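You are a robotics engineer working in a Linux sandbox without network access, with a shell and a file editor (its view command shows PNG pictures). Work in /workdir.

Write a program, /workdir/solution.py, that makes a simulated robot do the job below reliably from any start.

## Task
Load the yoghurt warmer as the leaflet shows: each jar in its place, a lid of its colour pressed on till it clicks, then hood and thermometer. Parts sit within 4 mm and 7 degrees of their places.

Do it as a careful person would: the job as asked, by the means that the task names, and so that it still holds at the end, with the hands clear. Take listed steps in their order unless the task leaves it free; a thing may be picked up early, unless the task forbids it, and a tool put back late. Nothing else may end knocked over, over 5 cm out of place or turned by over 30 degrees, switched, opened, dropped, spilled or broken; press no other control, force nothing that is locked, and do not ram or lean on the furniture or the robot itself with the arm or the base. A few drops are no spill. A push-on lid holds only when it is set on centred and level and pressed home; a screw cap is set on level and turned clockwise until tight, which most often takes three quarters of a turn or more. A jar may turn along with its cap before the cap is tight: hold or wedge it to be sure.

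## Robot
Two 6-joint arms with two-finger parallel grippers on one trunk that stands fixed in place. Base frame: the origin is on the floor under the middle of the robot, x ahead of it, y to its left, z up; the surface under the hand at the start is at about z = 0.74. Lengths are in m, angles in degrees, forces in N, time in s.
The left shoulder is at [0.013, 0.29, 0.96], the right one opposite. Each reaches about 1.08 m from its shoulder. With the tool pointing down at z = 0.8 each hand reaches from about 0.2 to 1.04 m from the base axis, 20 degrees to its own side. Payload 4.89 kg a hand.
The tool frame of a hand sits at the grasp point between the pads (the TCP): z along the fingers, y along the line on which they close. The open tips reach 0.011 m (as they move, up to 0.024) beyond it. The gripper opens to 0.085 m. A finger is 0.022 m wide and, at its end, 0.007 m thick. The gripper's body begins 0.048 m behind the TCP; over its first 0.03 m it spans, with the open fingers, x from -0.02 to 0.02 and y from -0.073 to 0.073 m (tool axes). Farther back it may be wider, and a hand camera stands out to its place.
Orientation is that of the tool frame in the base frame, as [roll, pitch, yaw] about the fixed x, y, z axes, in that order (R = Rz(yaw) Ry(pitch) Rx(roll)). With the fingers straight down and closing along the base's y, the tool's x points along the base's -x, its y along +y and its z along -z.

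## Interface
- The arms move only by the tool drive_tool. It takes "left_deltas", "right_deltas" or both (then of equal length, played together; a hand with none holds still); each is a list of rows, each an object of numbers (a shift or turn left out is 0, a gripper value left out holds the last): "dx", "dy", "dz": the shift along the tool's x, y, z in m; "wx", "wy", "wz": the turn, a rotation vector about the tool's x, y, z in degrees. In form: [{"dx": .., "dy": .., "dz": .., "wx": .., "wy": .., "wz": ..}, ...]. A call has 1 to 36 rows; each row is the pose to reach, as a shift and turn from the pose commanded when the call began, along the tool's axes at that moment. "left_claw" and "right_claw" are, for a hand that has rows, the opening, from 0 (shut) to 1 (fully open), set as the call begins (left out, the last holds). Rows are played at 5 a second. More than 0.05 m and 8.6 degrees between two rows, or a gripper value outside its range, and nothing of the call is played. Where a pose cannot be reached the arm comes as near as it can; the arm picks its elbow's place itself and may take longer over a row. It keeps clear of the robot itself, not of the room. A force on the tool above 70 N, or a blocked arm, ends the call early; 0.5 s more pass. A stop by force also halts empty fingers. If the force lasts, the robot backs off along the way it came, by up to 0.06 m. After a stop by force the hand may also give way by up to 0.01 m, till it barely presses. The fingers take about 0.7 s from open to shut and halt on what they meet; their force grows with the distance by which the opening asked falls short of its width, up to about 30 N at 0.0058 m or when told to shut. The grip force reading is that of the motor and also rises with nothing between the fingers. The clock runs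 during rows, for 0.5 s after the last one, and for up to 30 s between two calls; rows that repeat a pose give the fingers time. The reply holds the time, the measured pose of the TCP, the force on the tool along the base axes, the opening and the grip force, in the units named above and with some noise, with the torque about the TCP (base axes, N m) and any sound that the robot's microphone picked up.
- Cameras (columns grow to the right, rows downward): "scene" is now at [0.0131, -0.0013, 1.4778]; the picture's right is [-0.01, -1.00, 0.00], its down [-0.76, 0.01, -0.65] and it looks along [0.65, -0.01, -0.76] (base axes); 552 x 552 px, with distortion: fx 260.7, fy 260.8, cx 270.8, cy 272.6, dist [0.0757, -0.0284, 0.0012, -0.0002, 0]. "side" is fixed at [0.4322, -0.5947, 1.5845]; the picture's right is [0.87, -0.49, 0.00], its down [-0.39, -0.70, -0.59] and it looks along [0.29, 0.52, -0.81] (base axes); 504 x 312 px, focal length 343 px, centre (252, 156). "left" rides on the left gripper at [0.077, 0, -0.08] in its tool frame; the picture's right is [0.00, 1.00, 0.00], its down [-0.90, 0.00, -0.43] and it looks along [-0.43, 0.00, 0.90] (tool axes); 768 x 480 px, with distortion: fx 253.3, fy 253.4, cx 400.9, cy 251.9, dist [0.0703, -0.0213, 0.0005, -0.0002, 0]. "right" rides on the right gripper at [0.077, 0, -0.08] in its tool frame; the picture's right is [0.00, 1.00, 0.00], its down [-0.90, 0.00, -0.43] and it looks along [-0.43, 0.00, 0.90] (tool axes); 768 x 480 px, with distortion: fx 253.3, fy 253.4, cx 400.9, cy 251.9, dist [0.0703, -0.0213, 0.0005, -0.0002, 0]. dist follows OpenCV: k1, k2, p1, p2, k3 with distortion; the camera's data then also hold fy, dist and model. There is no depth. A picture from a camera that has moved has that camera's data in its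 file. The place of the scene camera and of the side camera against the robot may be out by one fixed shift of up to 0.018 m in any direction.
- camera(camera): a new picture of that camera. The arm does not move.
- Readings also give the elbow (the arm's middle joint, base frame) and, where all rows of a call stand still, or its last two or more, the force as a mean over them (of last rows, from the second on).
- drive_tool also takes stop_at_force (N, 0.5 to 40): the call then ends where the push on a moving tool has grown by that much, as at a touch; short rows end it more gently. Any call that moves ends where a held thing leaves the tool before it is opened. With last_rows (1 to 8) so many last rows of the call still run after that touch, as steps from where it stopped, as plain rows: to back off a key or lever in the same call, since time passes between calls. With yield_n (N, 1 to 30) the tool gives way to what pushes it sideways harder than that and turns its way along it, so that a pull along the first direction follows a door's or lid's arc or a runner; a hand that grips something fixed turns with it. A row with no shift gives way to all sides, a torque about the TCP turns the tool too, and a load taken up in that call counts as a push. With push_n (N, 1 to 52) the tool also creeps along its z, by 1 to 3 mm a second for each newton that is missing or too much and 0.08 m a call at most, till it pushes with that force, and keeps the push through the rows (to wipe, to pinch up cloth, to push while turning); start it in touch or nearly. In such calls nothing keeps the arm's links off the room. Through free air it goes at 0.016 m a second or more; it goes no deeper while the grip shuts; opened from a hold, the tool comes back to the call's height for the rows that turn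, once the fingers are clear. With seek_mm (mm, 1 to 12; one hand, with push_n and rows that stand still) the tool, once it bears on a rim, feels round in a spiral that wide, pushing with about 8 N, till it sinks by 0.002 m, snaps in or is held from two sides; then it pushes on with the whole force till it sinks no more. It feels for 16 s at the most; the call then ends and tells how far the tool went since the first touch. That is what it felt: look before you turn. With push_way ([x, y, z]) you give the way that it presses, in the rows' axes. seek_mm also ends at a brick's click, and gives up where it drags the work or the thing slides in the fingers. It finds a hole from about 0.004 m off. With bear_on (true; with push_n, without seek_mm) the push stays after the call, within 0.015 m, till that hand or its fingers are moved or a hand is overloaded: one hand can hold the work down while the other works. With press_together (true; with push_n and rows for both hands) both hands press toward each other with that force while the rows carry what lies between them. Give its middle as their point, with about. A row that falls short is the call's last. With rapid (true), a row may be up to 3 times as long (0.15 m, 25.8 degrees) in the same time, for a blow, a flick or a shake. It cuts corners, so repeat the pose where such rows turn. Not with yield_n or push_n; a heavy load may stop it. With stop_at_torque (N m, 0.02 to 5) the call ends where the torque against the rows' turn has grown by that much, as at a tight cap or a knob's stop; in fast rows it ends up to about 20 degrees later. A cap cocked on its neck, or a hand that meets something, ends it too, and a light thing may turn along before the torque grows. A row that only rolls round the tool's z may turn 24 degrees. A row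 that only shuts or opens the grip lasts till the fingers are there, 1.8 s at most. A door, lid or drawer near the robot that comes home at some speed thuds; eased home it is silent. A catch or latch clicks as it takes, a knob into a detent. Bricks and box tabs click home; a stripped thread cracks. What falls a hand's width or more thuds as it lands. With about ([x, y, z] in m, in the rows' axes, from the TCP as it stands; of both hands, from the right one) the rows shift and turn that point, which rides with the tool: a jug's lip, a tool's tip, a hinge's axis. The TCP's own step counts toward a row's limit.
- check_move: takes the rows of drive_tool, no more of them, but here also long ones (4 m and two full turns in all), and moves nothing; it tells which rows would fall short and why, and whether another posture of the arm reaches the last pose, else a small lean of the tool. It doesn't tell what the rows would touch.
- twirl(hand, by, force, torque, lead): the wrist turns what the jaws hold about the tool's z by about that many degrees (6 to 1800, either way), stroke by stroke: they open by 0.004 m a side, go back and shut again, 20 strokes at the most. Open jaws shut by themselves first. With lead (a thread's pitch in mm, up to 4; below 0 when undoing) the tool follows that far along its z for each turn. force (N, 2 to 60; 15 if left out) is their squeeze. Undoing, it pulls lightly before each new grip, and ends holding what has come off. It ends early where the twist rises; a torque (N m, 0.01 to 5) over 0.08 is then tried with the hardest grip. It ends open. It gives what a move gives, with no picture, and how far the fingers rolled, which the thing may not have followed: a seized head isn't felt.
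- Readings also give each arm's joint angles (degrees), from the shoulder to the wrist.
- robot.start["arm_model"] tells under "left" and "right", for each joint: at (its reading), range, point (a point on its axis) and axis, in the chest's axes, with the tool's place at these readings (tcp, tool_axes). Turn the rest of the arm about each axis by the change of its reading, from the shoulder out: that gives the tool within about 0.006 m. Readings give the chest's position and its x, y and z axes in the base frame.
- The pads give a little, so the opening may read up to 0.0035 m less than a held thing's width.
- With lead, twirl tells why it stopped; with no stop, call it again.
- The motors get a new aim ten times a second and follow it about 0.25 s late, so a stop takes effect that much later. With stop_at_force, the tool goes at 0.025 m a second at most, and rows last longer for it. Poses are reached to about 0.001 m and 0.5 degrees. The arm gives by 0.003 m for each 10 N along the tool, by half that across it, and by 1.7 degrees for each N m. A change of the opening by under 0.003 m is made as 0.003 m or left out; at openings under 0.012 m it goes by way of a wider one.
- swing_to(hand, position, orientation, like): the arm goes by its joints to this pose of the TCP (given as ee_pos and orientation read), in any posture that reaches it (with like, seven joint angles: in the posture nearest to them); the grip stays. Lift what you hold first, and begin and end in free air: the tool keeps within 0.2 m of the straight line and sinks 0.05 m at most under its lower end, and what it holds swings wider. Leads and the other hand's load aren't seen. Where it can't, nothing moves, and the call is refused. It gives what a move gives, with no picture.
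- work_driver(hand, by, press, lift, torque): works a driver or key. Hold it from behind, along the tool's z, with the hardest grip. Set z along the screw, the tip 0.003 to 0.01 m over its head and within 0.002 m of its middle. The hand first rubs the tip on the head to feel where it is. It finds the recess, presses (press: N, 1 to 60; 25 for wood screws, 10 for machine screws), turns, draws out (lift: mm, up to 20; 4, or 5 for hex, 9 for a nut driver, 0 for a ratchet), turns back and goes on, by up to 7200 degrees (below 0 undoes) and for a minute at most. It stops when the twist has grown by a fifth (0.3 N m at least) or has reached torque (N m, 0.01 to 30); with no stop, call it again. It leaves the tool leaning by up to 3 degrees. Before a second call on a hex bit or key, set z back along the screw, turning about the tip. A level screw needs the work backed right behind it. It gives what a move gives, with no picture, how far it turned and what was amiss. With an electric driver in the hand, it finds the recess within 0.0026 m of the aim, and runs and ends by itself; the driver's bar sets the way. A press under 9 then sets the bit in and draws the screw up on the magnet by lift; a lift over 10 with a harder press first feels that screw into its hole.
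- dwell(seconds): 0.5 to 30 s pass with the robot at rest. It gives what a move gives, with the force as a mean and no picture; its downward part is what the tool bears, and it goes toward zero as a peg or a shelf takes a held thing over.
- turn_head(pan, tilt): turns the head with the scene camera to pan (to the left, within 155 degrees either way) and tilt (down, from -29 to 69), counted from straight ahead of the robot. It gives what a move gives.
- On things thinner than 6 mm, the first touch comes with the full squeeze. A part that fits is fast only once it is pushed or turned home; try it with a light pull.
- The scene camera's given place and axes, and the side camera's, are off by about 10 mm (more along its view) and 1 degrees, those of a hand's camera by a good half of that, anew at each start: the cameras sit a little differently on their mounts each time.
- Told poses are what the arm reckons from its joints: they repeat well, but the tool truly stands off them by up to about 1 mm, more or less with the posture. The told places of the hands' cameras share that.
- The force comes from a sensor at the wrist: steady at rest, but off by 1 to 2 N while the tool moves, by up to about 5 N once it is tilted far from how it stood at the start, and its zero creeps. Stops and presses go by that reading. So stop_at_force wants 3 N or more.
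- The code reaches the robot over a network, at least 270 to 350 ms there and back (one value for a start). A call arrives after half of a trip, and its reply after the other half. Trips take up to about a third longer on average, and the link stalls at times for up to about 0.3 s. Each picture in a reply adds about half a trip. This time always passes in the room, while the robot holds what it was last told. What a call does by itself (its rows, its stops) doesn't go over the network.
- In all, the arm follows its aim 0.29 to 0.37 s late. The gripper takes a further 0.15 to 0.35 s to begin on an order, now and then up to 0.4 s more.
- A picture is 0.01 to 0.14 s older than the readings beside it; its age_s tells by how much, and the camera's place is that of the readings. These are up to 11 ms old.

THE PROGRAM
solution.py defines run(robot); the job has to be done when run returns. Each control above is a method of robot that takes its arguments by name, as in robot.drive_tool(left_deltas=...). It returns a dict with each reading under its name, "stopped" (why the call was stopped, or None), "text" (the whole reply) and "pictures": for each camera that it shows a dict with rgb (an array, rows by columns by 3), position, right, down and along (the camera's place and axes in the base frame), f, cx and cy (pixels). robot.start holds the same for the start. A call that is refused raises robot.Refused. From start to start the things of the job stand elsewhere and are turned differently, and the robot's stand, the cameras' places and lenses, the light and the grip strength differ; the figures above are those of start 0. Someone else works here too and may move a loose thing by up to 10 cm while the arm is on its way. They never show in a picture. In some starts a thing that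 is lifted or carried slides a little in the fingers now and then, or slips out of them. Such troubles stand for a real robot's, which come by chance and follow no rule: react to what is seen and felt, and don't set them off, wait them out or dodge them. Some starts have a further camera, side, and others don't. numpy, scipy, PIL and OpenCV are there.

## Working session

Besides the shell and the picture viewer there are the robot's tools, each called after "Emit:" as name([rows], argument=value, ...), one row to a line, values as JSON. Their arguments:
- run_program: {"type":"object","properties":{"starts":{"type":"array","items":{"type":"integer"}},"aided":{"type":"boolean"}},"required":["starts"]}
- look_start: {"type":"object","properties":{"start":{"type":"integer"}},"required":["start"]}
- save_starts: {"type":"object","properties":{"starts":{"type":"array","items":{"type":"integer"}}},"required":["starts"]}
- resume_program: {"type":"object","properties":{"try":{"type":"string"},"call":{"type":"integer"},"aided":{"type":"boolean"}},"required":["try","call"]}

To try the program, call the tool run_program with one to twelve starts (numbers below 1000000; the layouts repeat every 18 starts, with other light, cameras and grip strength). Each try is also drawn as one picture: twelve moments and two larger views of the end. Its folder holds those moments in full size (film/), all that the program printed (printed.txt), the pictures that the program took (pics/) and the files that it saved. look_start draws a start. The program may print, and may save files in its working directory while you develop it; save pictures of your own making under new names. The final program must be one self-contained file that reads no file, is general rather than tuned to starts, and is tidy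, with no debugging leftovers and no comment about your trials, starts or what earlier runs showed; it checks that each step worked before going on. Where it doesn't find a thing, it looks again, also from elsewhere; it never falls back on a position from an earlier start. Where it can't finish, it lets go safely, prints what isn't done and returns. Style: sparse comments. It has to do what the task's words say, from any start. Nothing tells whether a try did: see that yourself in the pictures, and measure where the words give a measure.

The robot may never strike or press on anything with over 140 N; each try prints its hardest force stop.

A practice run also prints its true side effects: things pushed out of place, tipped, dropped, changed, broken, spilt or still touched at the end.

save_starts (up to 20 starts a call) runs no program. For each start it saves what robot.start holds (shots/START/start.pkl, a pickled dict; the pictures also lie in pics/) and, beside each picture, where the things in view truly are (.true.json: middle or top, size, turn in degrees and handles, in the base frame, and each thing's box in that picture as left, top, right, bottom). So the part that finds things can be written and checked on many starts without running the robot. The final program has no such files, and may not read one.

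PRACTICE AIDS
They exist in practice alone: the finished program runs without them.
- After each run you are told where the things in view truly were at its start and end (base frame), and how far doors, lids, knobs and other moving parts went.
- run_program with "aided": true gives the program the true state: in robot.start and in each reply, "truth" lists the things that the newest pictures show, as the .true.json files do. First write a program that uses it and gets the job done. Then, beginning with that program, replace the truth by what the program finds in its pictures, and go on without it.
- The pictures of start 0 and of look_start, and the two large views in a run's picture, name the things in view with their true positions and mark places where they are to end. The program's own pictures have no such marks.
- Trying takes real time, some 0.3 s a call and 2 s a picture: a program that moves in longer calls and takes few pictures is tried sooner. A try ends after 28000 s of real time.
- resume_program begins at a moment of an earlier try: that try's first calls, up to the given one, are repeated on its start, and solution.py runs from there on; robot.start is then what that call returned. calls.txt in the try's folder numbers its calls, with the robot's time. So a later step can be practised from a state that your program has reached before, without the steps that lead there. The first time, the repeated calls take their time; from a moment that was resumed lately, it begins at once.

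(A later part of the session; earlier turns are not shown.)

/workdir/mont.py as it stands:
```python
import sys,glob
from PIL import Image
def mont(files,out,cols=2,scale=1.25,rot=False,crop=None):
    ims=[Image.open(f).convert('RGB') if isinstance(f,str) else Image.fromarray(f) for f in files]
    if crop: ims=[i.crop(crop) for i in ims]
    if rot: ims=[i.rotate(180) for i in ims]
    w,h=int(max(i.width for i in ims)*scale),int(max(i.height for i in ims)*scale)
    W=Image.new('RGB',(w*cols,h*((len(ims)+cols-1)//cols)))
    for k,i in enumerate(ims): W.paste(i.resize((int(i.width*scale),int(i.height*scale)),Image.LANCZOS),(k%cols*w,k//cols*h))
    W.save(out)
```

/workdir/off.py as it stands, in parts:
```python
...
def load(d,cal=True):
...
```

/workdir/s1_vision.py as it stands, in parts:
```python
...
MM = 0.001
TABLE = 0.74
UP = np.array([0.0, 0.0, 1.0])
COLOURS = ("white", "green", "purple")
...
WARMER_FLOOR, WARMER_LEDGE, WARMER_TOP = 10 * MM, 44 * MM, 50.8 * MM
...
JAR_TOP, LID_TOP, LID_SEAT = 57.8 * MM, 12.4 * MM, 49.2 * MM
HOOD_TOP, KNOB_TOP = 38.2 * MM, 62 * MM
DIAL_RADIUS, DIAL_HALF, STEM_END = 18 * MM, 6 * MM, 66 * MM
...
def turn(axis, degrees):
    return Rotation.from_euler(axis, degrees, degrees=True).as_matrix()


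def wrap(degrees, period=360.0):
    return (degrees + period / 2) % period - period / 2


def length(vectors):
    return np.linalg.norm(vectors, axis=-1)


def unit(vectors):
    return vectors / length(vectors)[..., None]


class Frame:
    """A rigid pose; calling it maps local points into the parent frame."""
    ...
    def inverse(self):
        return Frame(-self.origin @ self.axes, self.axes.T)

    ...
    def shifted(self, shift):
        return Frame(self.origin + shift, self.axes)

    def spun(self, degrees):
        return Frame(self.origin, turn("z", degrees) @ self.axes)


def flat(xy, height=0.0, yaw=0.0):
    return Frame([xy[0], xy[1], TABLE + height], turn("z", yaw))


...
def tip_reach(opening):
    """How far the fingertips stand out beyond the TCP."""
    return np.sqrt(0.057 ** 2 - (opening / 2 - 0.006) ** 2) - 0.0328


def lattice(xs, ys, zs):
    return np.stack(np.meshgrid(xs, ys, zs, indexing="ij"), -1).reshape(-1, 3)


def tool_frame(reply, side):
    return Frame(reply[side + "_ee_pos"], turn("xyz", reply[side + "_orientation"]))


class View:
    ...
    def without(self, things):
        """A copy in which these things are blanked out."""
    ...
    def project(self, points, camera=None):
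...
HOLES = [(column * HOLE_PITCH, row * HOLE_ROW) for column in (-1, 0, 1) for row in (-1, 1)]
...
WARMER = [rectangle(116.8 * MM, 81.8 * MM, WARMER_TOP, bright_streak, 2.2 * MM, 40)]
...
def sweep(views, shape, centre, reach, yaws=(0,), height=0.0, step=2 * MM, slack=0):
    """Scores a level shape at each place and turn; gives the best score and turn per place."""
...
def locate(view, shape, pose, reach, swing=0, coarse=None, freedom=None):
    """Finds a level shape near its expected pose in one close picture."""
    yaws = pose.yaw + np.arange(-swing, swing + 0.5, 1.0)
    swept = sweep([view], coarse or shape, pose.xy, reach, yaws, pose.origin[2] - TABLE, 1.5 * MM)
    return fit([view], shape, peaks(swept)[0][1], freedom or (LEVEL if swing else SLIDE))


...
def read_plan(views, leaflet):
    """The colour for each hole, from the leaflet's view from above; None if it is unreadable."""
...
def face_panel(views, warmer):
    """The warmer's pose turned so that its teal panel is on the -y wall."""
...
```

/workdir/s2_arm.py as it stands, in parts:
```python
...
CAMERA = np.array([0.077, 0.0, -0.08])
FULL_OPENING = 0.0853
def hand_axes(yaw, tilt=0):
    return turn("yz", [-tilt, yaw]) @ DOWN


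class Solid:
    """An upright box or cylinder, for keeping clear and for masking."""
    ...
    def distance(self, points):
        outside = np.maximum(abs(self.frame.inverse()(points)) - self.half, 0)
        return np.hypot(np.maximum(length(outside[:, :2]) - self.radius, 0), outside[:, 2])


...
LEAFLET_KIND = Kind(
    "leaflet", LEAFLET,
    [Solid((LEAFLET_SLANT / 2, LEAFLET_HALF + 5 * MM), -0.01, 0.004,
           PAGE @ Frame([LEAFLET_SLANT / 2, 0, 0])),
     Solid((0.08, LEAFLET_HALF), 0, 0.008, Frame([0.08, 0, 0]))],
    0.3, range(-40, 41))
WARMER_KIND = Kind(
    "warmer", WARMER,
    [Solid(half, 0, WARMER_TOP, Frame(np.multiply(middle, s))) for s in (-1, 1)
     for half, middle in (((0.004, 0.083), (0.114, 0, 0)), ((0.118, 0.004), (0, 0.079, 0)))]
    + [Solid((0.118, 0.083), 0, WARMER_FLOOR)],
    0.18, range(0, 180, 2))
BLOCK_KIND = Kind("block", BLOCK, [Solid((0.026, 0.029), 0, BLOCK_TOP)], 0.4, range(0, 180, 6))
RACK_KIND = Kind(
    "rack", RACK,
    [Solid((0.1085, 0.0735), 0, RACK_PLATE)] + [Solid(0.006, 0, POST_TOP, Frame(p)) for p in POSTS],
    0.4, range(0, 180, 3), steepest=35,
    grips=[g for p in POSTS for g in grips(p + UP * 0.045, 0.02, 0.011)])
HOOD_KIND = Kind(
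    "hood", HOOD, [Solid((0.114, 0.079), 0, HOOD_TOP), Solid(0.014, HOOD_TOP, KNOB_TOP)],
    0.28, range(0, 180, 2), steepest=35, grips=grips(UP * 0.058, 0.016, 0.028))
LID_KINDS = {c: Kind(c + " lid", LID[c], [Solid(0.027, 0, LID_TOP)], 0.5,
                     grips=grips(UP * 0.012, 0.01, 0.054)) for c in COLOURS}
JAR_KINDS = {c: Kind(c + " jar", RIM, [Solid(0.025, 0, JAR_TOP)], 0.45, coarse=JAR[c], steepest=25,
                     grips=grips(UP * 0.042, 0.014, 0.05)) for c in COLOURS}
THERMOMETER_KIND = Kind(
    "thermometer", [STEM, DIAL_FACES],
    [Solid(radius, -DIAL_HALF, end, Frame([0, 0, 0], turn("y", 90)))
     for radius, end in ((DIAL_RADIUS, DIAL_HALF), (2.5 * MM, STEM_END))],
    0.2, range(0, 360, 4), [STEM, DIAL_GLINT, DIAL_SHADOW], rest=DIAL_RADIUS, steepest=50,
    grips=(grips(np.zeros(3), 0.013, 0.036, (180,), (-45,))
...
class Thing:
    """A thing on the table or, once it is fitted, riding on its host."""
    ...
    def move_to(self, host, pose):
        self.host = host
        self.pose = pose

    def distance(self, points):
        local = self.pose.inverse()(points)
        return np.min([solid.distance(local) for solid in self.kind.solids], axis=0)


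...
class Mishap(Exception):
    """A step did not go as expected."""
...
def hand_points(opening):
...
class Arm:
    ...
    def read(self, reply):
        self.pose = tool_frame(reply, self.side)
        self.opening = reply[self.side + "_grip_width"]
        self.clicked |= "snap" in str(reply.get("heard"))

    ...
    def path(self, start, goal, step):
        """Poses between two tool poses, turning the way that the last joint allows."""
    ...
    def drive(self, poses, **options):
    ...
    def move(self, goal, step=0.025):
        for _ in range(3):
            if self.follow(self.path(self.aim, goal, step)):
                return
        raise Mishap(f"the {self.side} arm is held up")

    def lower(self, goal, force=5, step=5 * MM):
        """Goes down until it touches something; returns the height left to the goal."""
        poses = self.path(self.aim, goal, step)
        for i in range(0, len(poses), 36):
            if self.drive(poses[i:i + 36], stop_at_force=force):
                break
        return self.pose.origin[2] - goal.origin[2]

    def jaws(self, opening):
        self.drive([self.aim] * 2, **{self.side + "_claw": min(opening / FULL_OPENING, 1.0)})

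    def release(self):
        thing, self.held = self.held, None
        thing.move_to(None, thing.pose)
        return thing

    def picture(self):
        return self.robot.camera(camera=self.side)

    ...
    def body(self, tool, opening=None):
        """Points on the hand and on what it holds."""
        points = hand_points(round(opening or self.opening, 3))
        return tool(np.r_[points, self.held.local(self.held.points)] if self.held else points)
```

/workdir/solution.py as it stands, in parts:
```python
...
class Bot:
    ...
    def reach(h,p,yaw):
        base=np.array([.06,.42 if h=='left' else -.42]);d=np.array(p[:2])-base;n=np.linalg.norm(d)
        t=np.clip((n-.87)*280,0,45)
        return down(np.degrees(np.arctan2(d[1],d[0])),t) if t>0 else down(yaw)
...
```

```bash
cd /workdir && export OMP_NUM_THREADS=1 && cat > s3_job.py <<'E'


# ---------------------------------------------------------------- the table

AREA_CENTRE, AREA_REACH = (0.75, 0.08), (0.44, 0.7)
SURVEY_HEIGHT = 1.06
SURVEY_STOPS = {  # x, y, yaw, tilt
    "left": [(0.5, 0.5, 0, 0), (0.7, 0.5, 30, 0), (0.88, 0.45, -20, 10),
             (0.86, 0.2, 20, 10), (0.7, 0.17, -30, 0), (0.5, 0.17, 0, 0)],
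    "right": [(0.5, -0.33, 0, 0), (0.7, -0.35, -30, 0), (0.88, -0.33, 20, 10),
              (0.84, -0.1, 0, 10), (0.68, -0.06, 30, 0), (0.5, -0.06, 0, 0)],
}


class Stuck(Exception):
    """The job cannot be carried on."""


class Table:
    """Knows where the things are, and moves the arms among them."""

    def __init__(self, robot):
        self.arms = [Arm(robot, side) for side in ("right", "left")]
        self.leaflet, self.warmer, self.block, self.rack, self.hood, self.thermometer = map(
            Thing, (LEAFLET_KIND, WARMER_KIND, BLOCK_KIND, RACK_KIND, HOOD_KIND, THERMOMETER_KIND))
        self.lids = [Thing(LID_KINDS[c]) for c in COLOURS * 2]
        self.jars = [Thing(JAR_KINDS[c]) for c in COLOURS * 2]
        self.things = [self.leaflet, self.warmer, self.block, self.rack, self.hood,
                       *self.lids, *self.jars, self.thermometer]
        self.outline = None

    def standing(self, but=None):
        return [t for t in self.things if t.local and t is not but and t.host not in self.arms]

    def gap(self, points, but=None, limit=0.1):
        """The least distance from these points to any standing thing."""
        low, high = points.min(axis=0) - limit, points.max(axis=0) + limit
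        for thing in self.standing(but):
            corners = thing.pose(thing.points)
            if (corners.min(axis=0) < high).all() and (corners.max(axis=0) > low).all():
                limit = min(limit, thing.distance(points).min())
        return limit

    def room(self, arm, tool, points, but=None):
        wrist = arm.wrist(tool)[3]
        return min(self.gap(points, but, 0.025), self.gap(wrist, but, 0.085) - 0.06,
                   wrist[:, 2].min() - TABLE - 0.06)

    def hover(self, arm, tool, lowest=None):
        """The tool pose raised until the hand and its load pass over all but the leaflet."""
        top = max(t.pose(t.points)[:, 2].max() for t in self.standing(self.leaflet))
        lowest = lowest or arm.body(tool)[:, 2].min()
        return tool.shifted(UP * max(top + 0.02 - lowest, 0))

    def travel(self, arm, goal):
        for other in self.arms:
            if other is not arm and goal is not arm.home:
                self.park(other)
        routes = []
        for lift, back in sorted(product((0, 0.04, 0.1, 0.18), (0, 0.05, 0.12, 0.2)), key=sum):
            vias = [p.shifted([-back, 0, lift]) for p in (arm.aim, goal)] if lift or back else []
            stops = [arm.aim, *vias, goal]
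            poses = [p for leg in zip(stops, stops[1:]) for p in arm.path(*leg, 0.02)]
            rooms = [self.room(arm, p, arm.body(p)) for p in [arm.aim] + poses]
            if all(arm.wrist(p)[1] < 0.812 for p in poses):
                routes.append((min(rooms), stops[1:]))
                if min(rooms) > min(0.014, rooms[0], rooms[-1]) - 2 * MM:
                    break
        room, stops = max(routes, key=lambda route: route[0], default=(0, []))
        if room <= 0:
            raise Mishap(f"the {arm.side} arm has no clear way")
        for stop in stops:
            arm.move(stop, 0.025 if arm.held else 0.045)

    def park(self, arm):
        if length(arm.pose.origin - arm.home.origin) > 0.02:
            self.travel(arm, arm.home)

    def look(self, arms, eye, target):
        """A view of the target from that place, or None where no hand can take it."""
        options = []
        for arm, yaw, tilt in product(arms, range(0, 360, 20), (0, 15, 30)):
            axes = hand_axes(yaw, tilt)
            tool = Frame(eye - axes @ CAMERA, axes)
            x, y, _ = unit(target - eye) @ axes
            if -0.5 < x < 0.1 and abs(y) < 0.5 and arm.effort(tool) < np.inf:
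                options.append((arm.effort(tool), arm, tool))
        for _, arm, tool in sorted(options, key=lambda option: option[0]):
            if self.room(arm, tool, arm.body(tool)) > 0.012:
                self.travel(arm, tool)
                return arm.view()
        return None

    def candidates(self, swept, thing, count=1):
        """The best poses of a sweep at places that no other thing takes up."""
        scores, places, yaws = swept
        middle = thing.points.mean(axis=0)[0] * 2 * (thing is self.thermometer)
        ahead = places + middle * np.c_[np.cos(np.radians(yaws)), np.sin(np.radians(yaws)), 0 * yaws]
        keep = np.flatnonzero(scores > thing.kind.least)
        for other, points in product(self.standing(thing), (places, ahead)):
            keep = keep[other.distance(points[keep] - UP * thing.kind.rest) > 0.012]
        if not len(keep):
            return []
        found = peaks((scores[keep], places[keep], yaws[keep]), count, 0.06)
        return [pose for score, pose in found if score > 0]

    def examine_thermometer(self, pose, arms):
        """Its exact pose from close views in the plane of the dial, or None if it is not there."""
        kind = THERMOMETER_KIND
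        views = [self.look(arms, pose([0.01, y, 0.17]), pose([0.025, 0, 0])) for y in (-0.04, 0.04)]
        views = [view for view in views if view]
        if not views:
            return None
        yaws = pose.yaw + np.arange(-20, 21, 1.0)
        score, pose = peaks(sweep(views, kind.coarse, pose.xy, 0.03, yaws, kind.rest, MM))[0]
        found = fit(views, kind.shape, pose, reaches=(3, 2, 1.6))
        return found.pose if score > 0.45 and found.support > 0.5 else None

    def spot(self, views, things, slack=0):
        sweeps = {}
        for thing in things:
            thing.pose = None
        for thing in things:
            kind = thing.kind
            if kind not in sweeps:
                sweeps[kind] = sweep(views, kind.coarse or kind.shape, AREA_CENTRE, AREA_REACH,
                                     kind.yaws, kind.rest, (2.4 + slack) * MM, slack)
            if thing is self.thermometer:
                poses = (self.examine_thermometer(pose, self.arms)
                         for pose in self.candidates(sweeps[kind], thing, 5))
            else:
                poses = self.candidates(sweeps[kind], thing)
            thing.pose = next(filter(None, poses), None)

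    def tour(self, shift=0.0):
        """Views of the whole table from above, for each arm."""
        views = {}
        for arm in self.arms:
            replies = []
            for x, y, yaw, tilt in SURVEY_STOPS[arm.side]:
                self.travel(arm, Frame([x - abs(shift), y + shift, SURVEY_HEIGHT],
                                       hand_axes(yaw, tilt)))
                if arm.opening < 0.08:
                    arm.jaws(FULL_OPENING)
                replies.append(arm.picture())
            if arm.grey is None:
                arm.grey = np.median([arm.view(reply).grey for reply in replies], axis=0)
            views[arm] = [arm.view(reply) for reply in replies]
        return views

    def calibrate(self, views, things, reach):
        marks = [(t.kind.coarse, t.kind.shape, t.pose) for t in things if t.pose]
        for arm in self.arms:
            arm.mount, agreed = calibrate(views[arm], marks, arm.mount, reach)

    def first_survey(self):
        views = self.tour()
        wide = sum(views.values(), [])
        vivid = [lid for lid in self.lids if lid.kind is not LID_KINDS["white"]]
        self.spot(wide, [self.leaflet] + vivid, slack=1)
        places = [lid.pose.xy for lid in vivid if lid.pose]
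        if not places or not self.leaflet.pose:
            raise Mishap("the lids or the leaflet are not in sight")
        for arm in self.arms:
            base = arm.shoulder[:2]
            out = min(places, key=lambda xy: length(xy - [0.5, 0])) - base
            x, y = base + unit(out) * min(length(out), 0.8)
            x = min(x, self.leaflet.pose.origin[0] - 0.16)
            for yaw, height in ((-75, 0.12), (0, 0.14), (75, 0.12)):
                self.travel(arm, Frame([x, y, TABLE + height], hand_axes(yaw - 30 * arm.sign)))
                views[arm].append(arm.view())
        self.calibrate(views, vivid, 0.025)
        self.spot(wide, self.things[:-1])
        self.calibrate(views, self.lids + self.jars, 0.008)
        self.spot(wide, [self.thermometer])
        if not self.warmer.pose or not self.leaflet.pose:
            raise Mishap("the warmer or the leaflet is not in sight")
        self.warmer.pose = face_panel(wide, self.warmer.pose)
        self.outline = cv2.convexHull(np.float32([t.pose.xy for t in self.standing()]))
        return read_plan(wide, self.leaflet.pose)

    def survey(self, shift=0.0):
        """Finds all loose things anew."""
        views = sum(self.tour(shift).values(), [])
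        self.find_warmer(views, 0.2)
        self.spot(views, [t for t in self.things[2:] if not t.host])

    def find_warmer(self, views, reach=0.13):
        """Updates the warmer's pose; tells whether it still was where it was thought to be."""
        old = self.warmer.pose
        found = fit(views, WARMER, old)
        if found.support < 0.45:
            yaws = old.yaw + np.arange(-40, 41, 1.5)
            found = fit(views, WARMER, peaks(sweep(views, WARMER, old.xy, reach, yaws))[0][1])
        if found.support > 0.3:
            self.warmer.pose = found.pose
        return found.support > 0.3 and length(found.pose.xy - old.xy) < 0.008


# ---------------------------------------------------------------- the job

Plan = namedtuple("Plan", "cost arm grip goal")
NO_PLAN = Plan(np.inf, None, None, None)
STEM_DOWN = turn("y", 90)


class Job(Table):
    def strain(self, arm, thing, pose, grip):
        """The cost of holding a thing at a pose; infinite where the hand does not fit or reach."""
        tool = pose @ grip.tool
        effort = max(arm.effort(tool), arm.effort(tool.shifted(UP * 0.09)))
        if effort == np.inf:
            return effort
        room = self.room(arm, tool, tool(hand_points(grip.width + 6 * MM)), thing)
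        return effort + 0.012 / room if room > MM else np.inf

    def plan(self, thing, start, goals, steepest=90):
        """The easiest way to carry a thing to one of the goals in a single grip."""
        best, known = NO_PLAN, {}
        picks = [(self.strain(arm, thing, start, grip), arm, grip)
                 for arm in self.arms for grip in thing.kind.grips
                 if (goals[0] @ grip.tool).axes[2, 2] < -np.cos(np.radians(steepest))]
        for cost, arm, grip in sorted(picks, key=lambda pick: pick[0]):
            if cost >= best.cost:
                break
            for goal in goals:
                key = arm, *np.rint((goal @ grip.tool)(np.eye(3)) / MM).ravel()
                if key not in known:
                    known[key] = self.strain(arm, thing, goal, grip)
                total = cost + known[key] + length((start.inverse() @ goal).rotation) / 300
                if total < best.cost:
                    best = Plan(total, arm, grip, goal)
        return best

    def free_places(self, thing, yaws):
        """Poses on the bare table, the roomiest and handiest first."""
        places = []
        for x, y, yaw in lattice(np.arange(0.45, 1.0, 0.03), np.arange(-0.4, 0.6, 0.03), yaws):
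            if cv2.pointPolygonTest(self.outline, (x, y), True) > -0.01:
                pose = flat((x, y), thing.kind.rest, yaw)
                gap = self.gap(pose(thing.points), thing, 0.07)
                far = max(length(pose.xy - arm.shoulder[:2]) for arm in self.arms)
                cost = 4 * max(far - 0.82, 0) + length(pose.xy - thing.pose.xy) - 6 * gap
                if gap > 0.012:
                    places.append((cost, pose))
        return [pose for _, pose in sorted(places, key=lambda place: place[0])]

    def plan_relay(self, thing, goals):
        """The first leg of a way by a place on the table, with the cost of both legs."""
        best = NO_PLAN
        lying = thing is self.thermometer
        places = self.free_places(thing, range(90, 271, 45) if lying else [thing.pose.yaw])
        turns = range(0, 360, 15) if len(thing.kind.yaws) == 1 else [0]
        for i, place in enumerate(places[:160:2]):
            if i >= 4 and best.cost < np.inf:
                break
            onward = self.plan(thing, place, goals, thing.kind.steepest)
            if onward.cost < best.cost:
                first = self.plan(thing, thing.pose, [place.spun(t) for t in turns])
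                if first.cost + onward.cost < best.cost:
                    best = first._replace(cost=first.cost + onward.cost)
        return best

    def clear_view(self, arm, but=None):
        """A view without the load and without the jars and lids in the warmer."""
        hiding = [t for t in self.jars + self.lids if t.host and t is not but]
        return arm.view().without(hiding + [arm.held] * bool(arm.held))

    def rise(self, arm):
        arm.move(self.hover(arm, arm.aim), 0.012)

    def pick(self, arm, thing, grip):
        kind = thing.kind
        if arm.opening < 0.08:
            arm.jaws(FULL_OPENING)
        if thing is self.thermometer:
            pose = self.examine_thermometer(thing.pose, [arm])
        else:
            self.travel(arm, self.hover(arm, thing.pose @ grip.tool))
            found = locate(arm.view(), kind.shape, thing.pose, 0.012,
                           4 * (len(kind.yaws) > 1), (kind.coarse or []) + kind.shape)
            pose = found.pose if found.support > 0.45 else None
        if not pose:
            thing.move_to(None, thing.pose)
            raise Mishap(f"the {kind.name} is not where it was")
        thing.move_to(None, pose)
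        tool = pose @ grip.tool
        room = self.room(arm, tool, tool(hand_points(grip.width + 6 * MM)), thing)
        self.travel(arm, self.hover(arm, tool).shifted(UP * 0.005))
        arm.jaws(grip.width + np.clip(room + 3 * MM, 6 * MM, 24 * MM))
        if arm.lower(tool) > 2 * MM:
            raise Mishap(f"something is in the way of the {kind.name}")
        arm.jaws(0)
        if abs(arm.opening + MM - grip.width) > 3 * MM:
            raise Mishap(f"the fingers missed the {kind.name}")
        arm.held, arm.grip = thing, grip
        thing.move_to(arm, pose)
        thing.local = thing.local.shifted([0, -thing.local(grip.anchor)[1], 0])
        self.rise(arm)

    def measure_load(self, arm, views):
        """Corrects the pose of the held thing in the hand."""
        thing, view = arm.held, views[-1]
        pivot = view.tool @ Frame(thing.local(arm.grip.anchor))
        found = fit([view], thing.kind.shape, view.tool @ thing.local, (3, 1, 3, 1, 6, 4),
                    (6, 4, 2.5, 1.6), pivot)
        change = thing.local.inverse() @ view.tool.inverse() @ found.pose
        if found.support > 0.5 and length(change(thing.points) - thing.points).max() > 3 * MM:
            thing.local = thing.local @ change

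    def sight(self, arm, host, seat):
        """Looks past the load at the warmer and the host, and at the load itself."""
        thing = arm.held
        wide = thing in (self.rack, self.hood)
        asides = [(0.01, -0.11), (0.01, 0.11)] if wide else [(0.04, 0)]
        for attempt in range(4):
            above = self.hover(arm, host.pose @ seat @ thing.local.inverse())
            left = above.axes[:, 1] * [1, 1, 0]
            views, pasts = [], []
            for ahead, aside in asides:
                shift = np.cross(left, UP) * ahead + left * aside
                tools = [above.shifted(shift * share + UP * (lift + 0.03 * (attempt // 2)))
                         for share in (1, 0.7, 0.3, 0) for lift in (0, 0.04)]
                for tool in tools:
                    if arm.effort(tool) < np.inf and self.room(arm, tool, arm.body(tool)) > 0.012:
                        self.travel(arm, tool)
                        views.append(arm.view())
                        self.measure_load(arm, views)
                        pasts.append(views[-1].without([thing]))
                        break
            if not views:
                break
            filling = [t for t in self.jars + self.lids if t.host and t is not thing]
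            if self.find_warmer([view.without(filling) for view in pasts]):
                if host is not self.warmer:
                    self.refit([view.without(filling * (host is self.rack)) for view in pasts], host)
                return
        raise Mishap(f"the place for the {thing.kind.name} is not in sight")

    def refit(self, views, thing):
        found = fit(views, thing.kind.shape, thing.pose, (2, 2, 0, 0, 0, 1), (3, 2, 1.6))
        if found.support > 0.4:
            thing.pose = found.pose
        return found.support > 0.4

    def let_go(self, arm):
        thing = arm.release()
        arm.jaws(arm.grip.width + 6 * MM)
        return thing

    def insert(self, arm, host, seat):
        thing = arm.held
        for _ in range(4):
            self.sight(arm, host, seat)
            tool = host.pose @ seat @ thing.local.inverse()
            self.travel(arm, self.hover(arm, tool))
            left = arm.lower(tool.shifted(-UP * 5 * MM), step=3 * MM) - 5 * MM
            if left > 3 * MM:
                arm.drive([arm.aim] * 2, push_n=10, seek_mm=5,
                          push_way=(-UP @ arm.aim.axes).tolist())
                goal = arm.aim.shifted(UP * (tool.origin[2] - arm.aim.origin[2] - 5 * MM))
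                left = arm.lower(goal, step=3 * MM) - 5 * MM
            if abs(left) < 3 * MM:
                self.let_go(arm).move_to(host, host.pose @ seat)
                self.rise(arm)
                return
            self.rise(arm)
        raise Mishap(f"the {thing.kind.name} does not go into its place")

    def set_down(self, arm, place):
        thing = arm.held
        self.travel(arm, self.hover(arm, place @ thing.local.inverse()))
        self.measure_load(arm, [arm.view()])
        tool = place @ thing.local.inverse()
        self.travel(arm, self.hover(arm, tool))
        if arm.lower(tool.shifted(-UP * 4 * MM), step=3 * MM) > 9 * MM:
            raise Mishap(f"something is under the {thing.kind.name}")
        self.let_go(arm).pose = place
        self.rise(arm)

    def press(self, arm, lid):
        """Presses a lid home with the fingertips until it clicks."""
        if not arm.clicked:
            arm.jaws(0.013)
            top = lid.pose.origin + UP * (LID_TOP + tip_reach(0.013))
            tool = Frame(top, hand_axes(arm.aim.yaw + 180))
            arm.move(tool.shifted(UP * 0.01))
            if abs(arm.lower(tool.shifted(-UP * 5 * MM), step=2 * MM) - 6.5 * MM) < 4 * MM:
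                for force in (28, 40, 52):
                    if not arm.clicked:
                        arm.drive([arm.aim] * 8, push_n=force)
            arm.move(tool.shifted(UP * 0.045))
        if not arm.clicked:
            raise Mishap(f"the {lid.kind.name} did not click")

    def confirm(self, arm, thing, seat):
        """Checks from above that a fitted part sits in its place."""
        arm.jaws(FULL_OPENING)
        view = arm.view()
        filling = [t for t in self.jars + self.lids if t.host]
        self.find_warmer([view.without(filling)])
        if thing is self.thermometer:
            return
        if not self.refit([view], thing) or length(thing.local.origin - seat.origin) > 3.5 * MM:
            raise Mishap(f"the {thing.kind.name} does not sit in its place")

    def advance(self, things, host, seat):
        """Carries the handiest of these things to its seat, or else nearer; returns it if seated."""
        things = [t for t in things if t.host] or [t for t in things if t.pose]
        if not things:
            raise Mishap("a part is not in sight")
        kind = things[0].kind
        turns = (0, 180) if kind in (RACK_KIND, HOOD_KIND) else range(0, 360, 15)
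        goals = [(host.pose @ seat).spun(t) for t in turns]
        ways = [(self.plan(t, t.pose, goals, kind.steepest), t, True) for t in things]
        if min(way[0].cost for way in ways) > 9:
            ways += [(self.plan_relay(t, goals), t, False) for t in things]
        plan, thing, direct = min(ways, key=lambda way: way[0].cost)
        if plan.cost == np.inf:
            raise Mishap(f"no hand can take the {kind.name}")
        seat = host.pose.inverse() @ plan.goal
        self.pick(plan.arm, thing, plan.grip)
        if not direct:
            self.set_down(plan.arm, plan.goal)
            return None
        plan.arm.clicked = False
        self.insert(plan.arm, host, seat)
        if thing in self.lids:
            self.press(plan.arm, thing)
        self.confirm(plan.arm, thing, seat)
        return thing

    def free_hands(self):
        for arm in self.arms:
            if not arm.held and arm.opening < 0.075:
                arm.jaws(arm.opening + 8 * MM)
            self.rise(arm)
            if arm.held:
                thing = arm.held
                for place in self.free_places(thing, range(0, 360, 45)):
                    if self.strain(arm, thing, place, arm.grip) < 6:
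                        self.set_down(arm, place)
                        break

    def install(self, things, host, seat):
        for attempt in range(6):
            try:
                thing = self.advance(things, host, seat)
                if thing:
                    return thing
            except Mishap as mishap:
                print(f"Trying again: {mishap}.")
                self.free_hands()
                self.survey((0, 0.04, -0.04)[attempt % 3])
        raise Stuck(f"the {things[0].kind.name} could not be fitted")

    def load_warmer(self):
        for arm in self.arms:
            arm.move(Frame([*arm.aim.xy, SURVEY_HEIGHT], arm.aim.axes))
        colours = self.first_survey()
        self.install([self.rack], self.warmer, Frame(UP * WARMER_FLOOR))
        holes = sorted(zip(HOLES, colours), key=lambda h: -self.warmer.pose([*h[0], 0])[0])
        flip = np.sign(self.rack.local.axes[0, 0])
        done = []
        for hole, colour in holes:
            jars = [t for t in self.jars if t.kind is JAR_KINDS[colour] and t not in done]
            done.append(self.install(jars, self.rack, Frame([*np.multiply(hole, flip), 0])))
        for jar, (_, colour) in zip(done[:], holes):
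            lids = [t for t in self.lids if t.kind is LID_KINDS[colour] and t not in done]
            done.append(self.install(lids, jar, Frame(UP * LID_SEAT)))
        self.install([self.hood], self.warmer, Frame(UP * WARMER_LEDGE))
        self.install([self.thermometer], self.hood, Frame(UP * (KNOB_TOP + DIAL_HALF), STEM_DOWN))


def run(robot):
    job = Job(robot)
    try:
        job.load_warmer()
        print("The warmer is loaded.")
    except (Stuck, Mishap) as problem:
        print(f"Not done: {problem}.")
    for arm in job.arms:
        job.park(arm)
E
cat > dev.py <<'E'


# ---- development wrapper
import pickle, time, traceback, os
cv2.setNumThreads(1)
np.set_printoptions(precision=1, suppress=True, linewidth=200)
class Dev:
    out=None; truth=[]; n=0; pics=0; job=None; mishaps=0; limit=MAXMISHAPS; quiet=False
def log(*a): print(*a,file=Dev.out,flush=True)
class Rec:
    def __init__(s,r): s.r=r; s.start=r.start; s.Refused=r.Refused; s.f=open('rec.pkl','wb'); pickle.dump({k:v for k,v in r.start.items() if k!='pictures'},s.f)
    def __getattr__(s,name):
        def call(**k):
            r=getattr(s.r,name)(**k)
            q=dict(r); q['pictures']={c:{**p,'rgb':cv2.imencode('.png',p['rgb'])[1]} for c,p in (r.get('pictures') or {}).items()}
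            pickle.dump((name,k,q),s.f); s.f.flush(); return r
        return call
class Logged:
    def __init__(s,r): s.r=r; s.start=r.start; s.Refused=r.Refused
    def __getattr__(s,name):
        def call(**k):
            r=getattr(s.r,name)(**k); Dev.n+=1
            if name=='camera':
                Dev.truth=r.get('truth',[]); log(f'  #{Dev.n} pic {k["camera"]}')
            else:
                h='left' if 'left_deltas' in k else 'right'
                o={a[-5:]:np.round(b,2).tolist() for a,b in k.items() if 'deltas' not in a}
                x={a[:50]:str(b)[:150] for a,b in r.items() if a not in s.start and a not in('truth','pictures') and 'mean f' not in a and 'allow' not in a and 'as was asked' not in str(b)}
                log(f'  #{Dev.n}{"" if o or x else "~"} t{r["t"]:.0f} {h[0]}',(np.array(r[h+'_ee_pos'])-[0,0,TABLE])*1e3,'F',np.array(r[h+'_force']),'w%.1f'%(r[h+'_grip_width']*1e3),o or '',x or '','touch' if 'as was asked' in str(r['stopped']) else '')
            return r
        return call
def terr(thing):
    n=thing.kind.name.split()[-1]; n={'jar':'yoghurt jar','warmer':'yoghurt warmer'}.get(n,n)
    c=[t for t in Dev.truth if n in t['name']]
    if not c or not thing.local: return ''
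    m=thing.pose((thing.points.min(0)+thing.points.max(0))/2)
    t=min(c,key=lambda t:length(m-t['centre']))
    return 'err %s yaw %.1f tilt %s'%((m-t['centre'])*1e3,wrap(thing.pose.yaw-t['yaw'],90) if len(thing.kind.yaws)>1 else 0,t['tilt'])
def brief(a):
    if isinstance(a,Thing): return a.kind.name
    if isinstance(a,Arm): return a.side
    if isinstance(a,Grip): return 'grip(w%.0f lean%.0f)'%(a.width*1e3,a.tool.lean)
    if isinstance(a,Frame): return '%s y%.1f'%(a.origin*1e3,a.yaw)
    if isinstance(a,(list,dict)): return '[%d]'%len(a)
    return str(a)
def spy(cls,name,after=None):
    f=getattr(cls,name,None)
    if not f: return
    def g(self,*a,**k):
        Dev.job=self
        if not after: log(name.upper(),*map(brief,a),'cpu%.0f'%time.process_time())
        r=f(self,*a,**k)
        if after: log(' ',name,brief(r),after(self,*a))
        return r
    setattr(cls,name,g)
for _n in('pick','insert','set_down','press','confirm','survey','free_hands','advance','plan_relay'): spy(Job,_n)
spy(Job,'find_warmer',lambda s,*a:terr(s.warmer)); spy(Job,'refit',lambda s,v,t,*a:brief(t)+' '+brief(t.local)+' '+terr(t))
spy(Job,'measure_load',lambda s,a,*v:terr(a.held)); spy(Job,'examine_thermometer',lambda s,*a:'')
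spy(Job,'spot',lambda s,v,ts,*a:'; '.join(t.kind.name+' '+(str(np.int32(np.r_[t.pose.xy*1e3,t.pose.yaw])) if t.pose else 'NONE') for t in ts))
_fit,_cal,_peaks=fit,calibrate,peaks
def fit(views,shape,pose,*a,**k):
    r=_fit(views,shape,pose,*a,**k); d=pose.inverse()@r.pose
    if not Dev.quiet: log('    fit s%.2f v%.2f'%(r.support,r.seen),d.origin*1e3,d.rotation)
    Dev.last=(views,shape,pose,r); Dev.hook(views,shape,pose,r)
    return r
Dev.hook=lambda *a:None
def peaks(*a,**k):
    r=_peaks(*a,**k)
    if not Dev.quiet: log('    ~peaks',[round(float(s),2) for s,p in r])
    return r
def calibrate(*a):
    Dev.quiet=True; r=_cal(*a); Dev.quiet=False; log('  cal',r[0]*1e3,r[1]); return r
def _mi(self,m):
    Exception.__init__(self,m); log('MISHAP',m); Dev.mishaps+=1
    if Dev.mishaps>Dev.limit: raise KeyError('too many mishaps: '+m)
Mishap.__init__=_mi
_run=run
def run(robot,record=True):
    Dev.out=open('log.txt' if record else '/tmp/replay%d.txt'%os.getpid(),'w')
    try: _run(Logged(Rec(robot) if record else robot))
    except Exception: log(traceback.format_exc()); print(traceback.format_exc()[-300:])
E
cat > build.sh <<'E'
#!/bin/bash
cd /workdir; cat s1_vision.py s2_arm.py s3_job.py > core.py
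if [ "$1" = final ]; then cp core.py solution.py; else (cat core.py; sed "s/MAXMISHAPS/${1:-3}/" dev.py) > solution.py; cp solution.py devsol.py; fi
OMP_NUM_THREADS=1 python -c "import solution"
E
chmod +x build.sh; ./build.sh 2 && python - <<'E'
import pickle,numpy as np
from core import *
class R: start=pickle.load(open('shots/0/start.pkl','rb'))
for s in('left','right'):
    a=Arm(R,s);print(a.wrist(a.pose))
    print([round(a.wrist(Frame([x,y,SURVEY_HEIGHT],hand_axes(w,t)))[1],3) for x,y,w,t in SURVEY_STOPS[s]])
E
df -h /workdir | tail -1
```

```text
(np.float64(-20.24684813922699), np.float64(0.5899478391385203), np.float64(20.246848139226994), array([[0.5519    , 0.0968    , 1.2021    ],
       [0.5519    , 0.0968    , 1.2621    ],
       [0.5519    , 0.0968    , 1.3121    ],
       [0.45807896, 0.13140654, 1.3121    ],
       [0.50410567, 0.25618852, 1.3121    ]]))
[np.float64(0.473), np.float64(0.632), np.float64(0.745), np.float64(0.758), np.float64(0.668), np.float64(0.517)]
(np.float64(-10.179322737700486), np.float64(0.413371455400203), np.float64(10.17932273770048), array([[ 0.4901    , -0.3621    ,  1.1199    ],
       [ 0.4901    , -0.3621    ,  1.1799    ],
       [ 0.4901    , -0.3621    ,  1.2299    ],
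       [ 0.39167405, -0.34442705,  1.2299    ],
       [ 0.36816903, -0.47533355,  1.2299    ]]))
[np.float64(0.475), np.float64(0.631), np.float64(0.747), np.float64(0.765), np.float64(0.695), np.float64(0.567)]
/dev/vda        252G  2.3G   79G   3% /
```

Emit:
run_program(starts=[2], aided=true)

```text
start 2: the program ran to its end; ended at 23 s after 15 calls; force stops 0; side effects: none; picture: runs/007_start2/film.png
truly, at the start (base frame, m): yoghurt warmer middle [0.715, 0.13, 0.765], turned -79.0 degrees; jar rack middle [0.756, 0.4, 0.769], turned -89.0 degrees; plain yoghurt jar middle [0.613, -0.289, 0.769], turned -33.0 degrees; plain yoghurt jar middle [0.712, -0.076, 0.769], turned -118.0 degrees; pandan yoghurt jar middle [0.969, -0.07, 0.769], turned 2.0 degrees; pandan yoghurt jar middle [0.852, -0.076, 0.769], turned -159.0 degrees; taro yoghurt jar middle [0.956, -0.239, 0.769], turned 117.0 degrees; taro yoghurt jar middle [0.803, -0.209, 0.769], turned -1.0 degrees; warmer hood middle [0.566, 0.433, 0.771], turned -98.0 degrees; dial thermometer middle [0.537, 0.257, 0.758], turned -179.0 degrees; jar lid middle [0.524, 0.034, 0.746], turned 133.0 degrees; jar lid middle [0.769, -0.296, 0.746], turned -90.0 degrees; jar lid middle [0.513, -0.056, 0.746], turned 34.0 degrees; jar lid middle [0.585, -0.373, 0.746], turned 99.0 degrees; jar lid middle [0.514, -0.189, 0.746], turned 21.0 degrees; jar lid middle [0.656, -0.178, 0.746], turned -94.0 degrees
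truly, at the end (base frame, m): yoghurt warmer middle [0.715, 0.13, 0.765], turned -79.0 degrees; jar rack middle [0.756, 0.4, 0.769], turned -89.0 degrees; plain yoghurt jar middle [0.613, -0.289, 0.769], turned -33.0 degrees; plain yoghurt jar middle [0.712, -0.076, 0.769], turned -118.0 degrees; pandan yoghurt jar middle [0.969, -0.07, 0.769], turned 2.0 degrees; pandan yoghurt jar middle [0.852, -0.076, 0.769], turned -159.0 degrees; taro yoghurt jar middle [0.956, -0.239, 0.769], turned 117.0 degrees; taro yoghurt jar middle [0.803, -0.209, 0.769], turned -1.0 degrees; warmer hood middle [0.566, 0.433, 0.771], turned -98.0 degrees; dial thermometer middle [0.537, 0.257, 0.758], turned -179.0 degrees; jar lid middle [0.524, 0.034, 0.746], turned 133.0 degrees; jar lid middle [0.769, -0.296, 0.746], turned -90.0 degrees; jar lid middle [0.513, -0.056, 0.746], turned 34.0 degrees; jar lid middle [0.585, -0.373, 0.746], turned 99.0 degrees; jar lid middle [0.514, -0.189, 0.746], turned 21.0 degrees; jar lid middle [0.656, -0.178, 0.746], turned -94.0 degrees
, line 109, in __init__
    self.tool = tool_frame(reply, side)
                ~~~~~~~~~~^^^^^^^^^^^^^
  File "solution.py", line 99, in tool_frame
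    return Frame(reply[side + "_ee_pos"], turn("xyz", reply[side + "_orientation"]))
                 ~~~~~^^^^^^^^^^^^^^^^^^
KeyError: 'right_ee_pos'
```

```bash
cd /workdir && export OMP_NUM_THREADS=1 && cat > ed.py <<'E'
def sub(f,*pairs):
    s=open(f).read()
    for a,b in zip(pairs[::2],pairs[1::2]):
        if isinstance(a,tuple):
            i=s.index(a[0]);j=s.index(a[1],i) if a[1] else len(s);s=s[:i]+b+s[j:]
        else:
            assert s.count(a)==1,(s.count(a),a);s=s.replace(a,b)
    open(f,'w').write(s)
E
python - <<'E'
from ed import sub
sub('s2_arm.py',"        self.pose = tool_frame(reply, self.side)","        self.readings, self.pose = reply, tool_frame(reply, self.side)",
"return self.robot.camera(camera=self.side)","return {**self.readings, **self.robot.camera(camera=self.side)}")
E
cat > rp.py <<'E'
"""rp.py RUN n1 n2 ... : replays the run's own program, draws the fits made after those picture calls into v/a.png"""
import sys,pickle,cv2,numpy as np,glob,importlib.util
from mont import mont
def records(d):
    f=open(d+'/rec.pkl','rb');out=[]
    while True:
        try: out.append(pickle.load(f))
        except EOFError: return out
def dec(r): return {**r,'pictures':{c:{**p,'rgb':cv2.imdecode(p['rgb'],1)} for c,p in r['pictures'].items()}}
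class Replay:
    Refused=ZeroDivisionError
    def __init__(s,d,last=1e9): s.R=records(d);s.start=s.R[0];s.i=0;s.last=last
    def __getattr__(s,name):
        def call(**k):
            s.i+=1
            if s.i>s.last: raise SystemExit
            n,_,r=s.R[s.i];assert n==name,(s.i,n,name);return dec(r)
        return call
def module(d):
    sp=importlib.util.spec_from_file_location('m',d+'/solution.py');m=importlib.util.module_from_spec(sp);sys.modules['m']=m;sp.loader.exec_module(m);return m
def overlay(v,items,S=2,mask=True):
    im=v.picture['rgb'].copy()
    if mask: im[np.isnan(v.image[...,0]),2]+=20
    im=cv2.resize(im,None,fx=S,fy=S,interpolation=cv2.INTER_CUBIC)
    for shape,pose,c in items:
        for e in shape:
            for u in (v.project(pose(e.points))+.5)*S: cv2.circle(im,(int(u[0]),int(u[1])),1,c,-1)
    return im
def rundir(a): return sorted(glob.glob(f'runs/*_start{a}'))[-1] if a.isdigit() else 'runs/'+a
if __name__=='__main__':
    raw=sys.argv[1]=='raw'
    if raw: del sys.argv[1]
    d=rundir(sys.argv[1]);ns=list(map(int,sys.argv[2:]))
    if raw:
        R=records(d);mont([list(dec(R[n][2])['pictures'].values())[0]['rgb'] for n in ns],'v/a.png',cols=min(2,len(ns)),scale=1,rot=True);sys.exit()
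    m=module(d);D={}
    def hook(views,shape,pose,r):
        if m.Dev.n in ns: D.setdefault(m.Dev.n,(views[-1],[]))[1].append((shape,r.pose,(255,0,0)))
    m.Dev.hook=hook
    try: m.run(Replay(d,max(ns)),False)
    except SystemExit: pass
    mont([overlay(*D[n],mask=False) for n in ns if n in D],'v/a.png',cols=min(2,len(ns)),scale=.55,rot=True)
E
./build.sh 2
```

```text
(no output)
```

Emit:
run_program(starts=[2], aided=true)

```text
start 2: the program ran to its end; ended at 297 s after 132 calls; force stops 0; side effects: sh rack is still touched; picture: runs/008_start2/film.png
truly, at the start (base frame, m): yoghurt warmer middle [0.715, 0.13, 0.765], turned -79.0 degrees; jar rack middle [0.756, 0.4, 0.769], turned -89.0 degrees; plain yoghurt jar middle [0.613, -0.289, 0.769], turned -33.0 degrees; plain yoghurt jar middle [0.712, -0.076, 0.769], turned -118.0 degrees; pandan yoghurt jar middle [0.969, -0.07, 0.769], turned 2.0 degrees; pandan yoghurt jar middle [0.852, -0.076, 0.769], turned -159.0 degrees; taro yoghurt jar middle [0.956, -0.239, 0.769], turned 117.0 degrees; taro yoghurt jar middle [0.803, -0.209, 0.769], turned -1.0 degrees; warmer hood middle [0.566, 0.433, 0.771], turned -98.0 degrees; dial thermometer middle [0.537, 0.257, 0.758], turned -179.0 degrees; jar lid middle [0.524, 0.034, 0.746], turned 133.0 degrees; jar lid middle [0.769, -0.296, 0.746], turned -90.0 degrees; jar lid middle [0.513, -0.056, 0.746], turned 34.0 degrees; jar lid middle [0.585, -0.373, 0.746], turned 99.0 degrees; jar lid middle [0.514, -0.189, 0.746], turned 21.0 degrees; jar lid middle [0.656, -0.178, 0.746], turned -94.0 degrees
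truly, at the end (base frame, m): yoghurt warmer middle [0.715, 0.13, 0.765], turned -79.0 degrees; jar rack middle [0.756, 0.399, 0.769], turned -89.0 degrees; plain yoghurt jar middle [0.613, -0.289, 0.769], turned -33.0 degrees; plain yoghurt jar middle [0.712, -0.076, 0.769], turned -118.0 degrees; pandan yoghurt jar middle [0.969, -0.07, 0.769], turned 2.0 degrees; pandan yoghurt jar middle [0.852, -0.076, 0.769], turned -159.0 degrees; taro yoghurt jar middle [0.956, -0.239, 0.769], turned 117.0 degrees; taro yoghurt jar middle [0.803, -0.209, 0.769], turned -1.0 degrees; warmer hood middle [0.566, 0.433, 0.771], turned -98.0 degrees; dial thermometer middle [0.537, 0.257, 0.758], turned -179.0 degrees; jar lid middle [0.524, 0.034, 0.746], turned 133.0 degrees; jar lid middle [0.769, -0.296, 0.746], turned -90.0 degrees; jar lid middle [0.513, -0.056, 0.746], turned 34.0 degrees; jar lid middle [0.585, -0.373, 0.746], turned 99.0 degrees; jar lid middle [0.514, -0.189, 0.746], turned 21.0 degrees; jar lid middle [0.656, -0.178, 0.746], turned -94.0 degrees
Trying again: the fingers missed the rack.
Trying again: the fingers missed the rack.
name}")
          ~~~~~~^^^^^^^^^^^^^^^^^^^^^^^^^^^^^^^^^^^^^^^
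  File "solution.py", line 1263, in _mi
    if Dev.mishaps>Dev.limit: raise KeyError('too many mishaps: '+m)
                              ^^^^^^^^^^^^^^^^^^^^^^^^^^^^^^^^^^^^^^
KeyError: 'too many mishaps: the fingers missed the rack'
```

```bash
cd /workdir; grep -v '~ t' runs/008_start2/log.txt | cut -c1-200 | head -120
```

```text
  #5 pic right
  #7 pic right
  #9 pic right
  #11 pic right
  #13 pic right
  #15 pic right
  #18 pic left
  #20 pic left
  #22 pic left
  #24 pic left
  #26 pic left
  #28 pic left
    ~peaks [0.71]
    ~peaks [0.89]
    ~peaks [0.87]
    ~peaks [0.84]
    ~peaks [0.84]
  spot None leaflet [903 178   8]; green lid [515 -59   0]; purple lid [ 654 -178    0]; green lid [ 583 -372    0]; purple lid [ 515 -188    0]
  #31 pic right
  #33 pic right
  #35 pic right
  #38 pic left
  #40 pic left
  #42 pic left
  cal [-3.4  0.3 -6.4 -5.6  3.   1.8] 17
  cal [ 1.6 -6.6 -1.1 -4.7  0.3  8.2] 13
    ~peaks [0.68]
    ~peaks [0.42]
    ~peaks [0.7]
    ~peaks [0.81]
    ~peaks [0.49]
    ~peaks [0.86]
    ~peaks [0.87]
    ~peaks [0.84]
    ~peaks [0.85]
    ~peaks [0.83]
    ~peaks [0.82]
    ~peaks [0.82]
    ~peaks [0.78]
    ~peaks [0.78]
    ~peaks [0.81]
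    ~peaks [0.71]
    ~peaks [0.66]
  spot None leaflet [898 180   9]; warmer [714 130 100]; block [524 120   0]; rack [754 399  89]; hood [565 432  82]; white lid [ 766 -296    0]; green lid [512 -56   0]; purple lid [ 654 -179    0]; 
  cal [-3.5 -0.4 -6.  -6.5  3.7  0.8] 47
  cal [ 1.8 -6.8 -0.4 -4.6 -0.5  8.8] 23
    ~peaks [0.61, 0.33, 0.21, 0.2, 0.2]
  #44 pic left
  #46 pic left
    ~peaks [0.84]
    fit s0.59 v1.00 [2.1 0.3 0. ] [ 0.   0.  -0.2]
  examine_thermometer [536.7 284.9 758. ] y-90.2 
  spot None thermometer [536 284 -90]
ADVANCE [1] warmer [ 0.  0. 10.] y0.0 cpu32
PICK left rack grip(w11 lean0) cpu32
  #48 pic left
    ~peaks [0.77]
    fit s0.84 v0.91 [0.3 0.7 0. ] [ 0.   0.  -0.2]
  #50 t121 l [754.8 435.8  97.6] F [0.1 0.3 0.3] w35.3 {'_claw': 0.41}  
  #51 t124 l [754.8 435.7  48.7] F [ 0.3 -0.4  0.5] w35.3 {'force': 5}  
  #52 t126 l [754.7 435.7  48.8] F [ 0.1 -0.4  0.9] w14.0 {'_claw': 0.0}  
MISHAP the fingers missed the rack
FREE_HANDS cpu32
  #54 t129 l [754.8 435.7  48.8] F [ 0.1 -0.2  0.6] w22.0 {'_claw': 0.26}  
SURVEY 0 cpu32
  #58 pic right
  #60 pic right
  #62 pic right
  #64 pic right
  #66 pic right
  #68 pic right
  #71 t160 l [499.8 499.7 319.7] F [-0.4 -0.2 -0.4] w85.3 {'_claw': 1.0}  
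  #72 pic left
  #74 pic left
  #76 pic left
  #78 pic left
  #80 pic left
  #82 pic left
    fit s0.43 v0.68 [ 0.7 -0.7  0. ] [0.  0.  0.6]
    ~peaks [0.43]
    fit s0.43 v0.68 [ 0.7 -0.7  0. ] [0.  0.  0.1]
  find_warmer True err [-1.5 -0.4  0.4] yaw -0.4 tilt 0
    ~peaks [0.7]
    ~peaks [0.81]
    ~peaks [0.49]
    ~peaks [0.86]
    ~peaks [0.87]
    ~peaks [0.84]
    ~peaks [0.85]
    ~peaks [0.82]
    ~peaks [0.82]
    ~peaks [0.82]
    ~peaks [0.78]
    ~peaks [0.78]
    ~peaks [0.81]
    ~peaks [0.72]
    ~peaks [0.66]
    ~peaks [0.6, 0.31, 0.2, 0.0, 0.0]
  #84 pic left
  #86 pic left
    ~peaks [0.83]
    fit s0.59 v1.00 [1.  0.4 0. ] [0.  0.  0.1]
  examine_thermometer [536.8 285.  758. ] y-89.9 
  spot None block [524 118   0]; rack [754 399  89]; hood [565 432  82]; white lid [ 766 -296    0]; green lid [512 -56   0]; purple lid [ 654 -176    0]; white lid [524  34   0]; green lid [ 582 -373
ADVANCE [1] warmer [ 0.  0. 10.] y0.0 cpu52
PICK left rack grip(w11 lean0) cpu52
  #88 pic left
    ~peaks [0.82]
    fit s0.67 v0.97 [-0.1  0.6  0. ] [ 0.   0.  -0.6]
  #90 t207 l [755.8 362.6  97.9] F [-0.1  0.1  0.3] w34.9 {'_claw': 0.41}  
  #91 t210 l [756.2 362.6  49.3] F [ 0.4  0.1 -0.1] w34.9 {'force': 5}  
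  #92 t212 l [756.1 362.6  49.3] F [ 0.6 -0.2  0.6] w14.0 {'_claw': 0.0}  
MISHAP the fingers missed the rack
FREE_HANDS cpu52
  #94 t215 l [756.2 362.6  49.3] F [0.3 0.  0.9] w22.0 {'_claw': 0.26}  
SURVEY 0.04 cpu52
  #98 pic right
  #100 pic right
  #102 pic right
  #104 pic right
```

```bash
cd /workdir && export OMP_NUM_THREADS=1 && python - <<'E'
from ed import sub
sub('s2_arm.py',"0.02, 0.011)])","0.02, 0.015)])","Solid(0.006, 0, POST_TOP","Solid(0.008, 0, POST_TOP")
E
./build.sh 2
cat > lg.sh <<'E'
#!/bin/bash
# lg.sh START [from-pattern] : compact log
d=$(ls -d /workdir/runs/*_start$1 | tail -1)
sed -n "/${2:-ADVANCE}/,\$p" $d/log.txt | grep -v '~' | grep -v "_claw': [01]\.[1-9]\|_claw': 1.0\|ADVANCE" | sed 's/  */ /g; s/ None//; s/ cpu.*//' | cut -c1-220
E
chmod +x lg.sh
```

```text
(no output)
```

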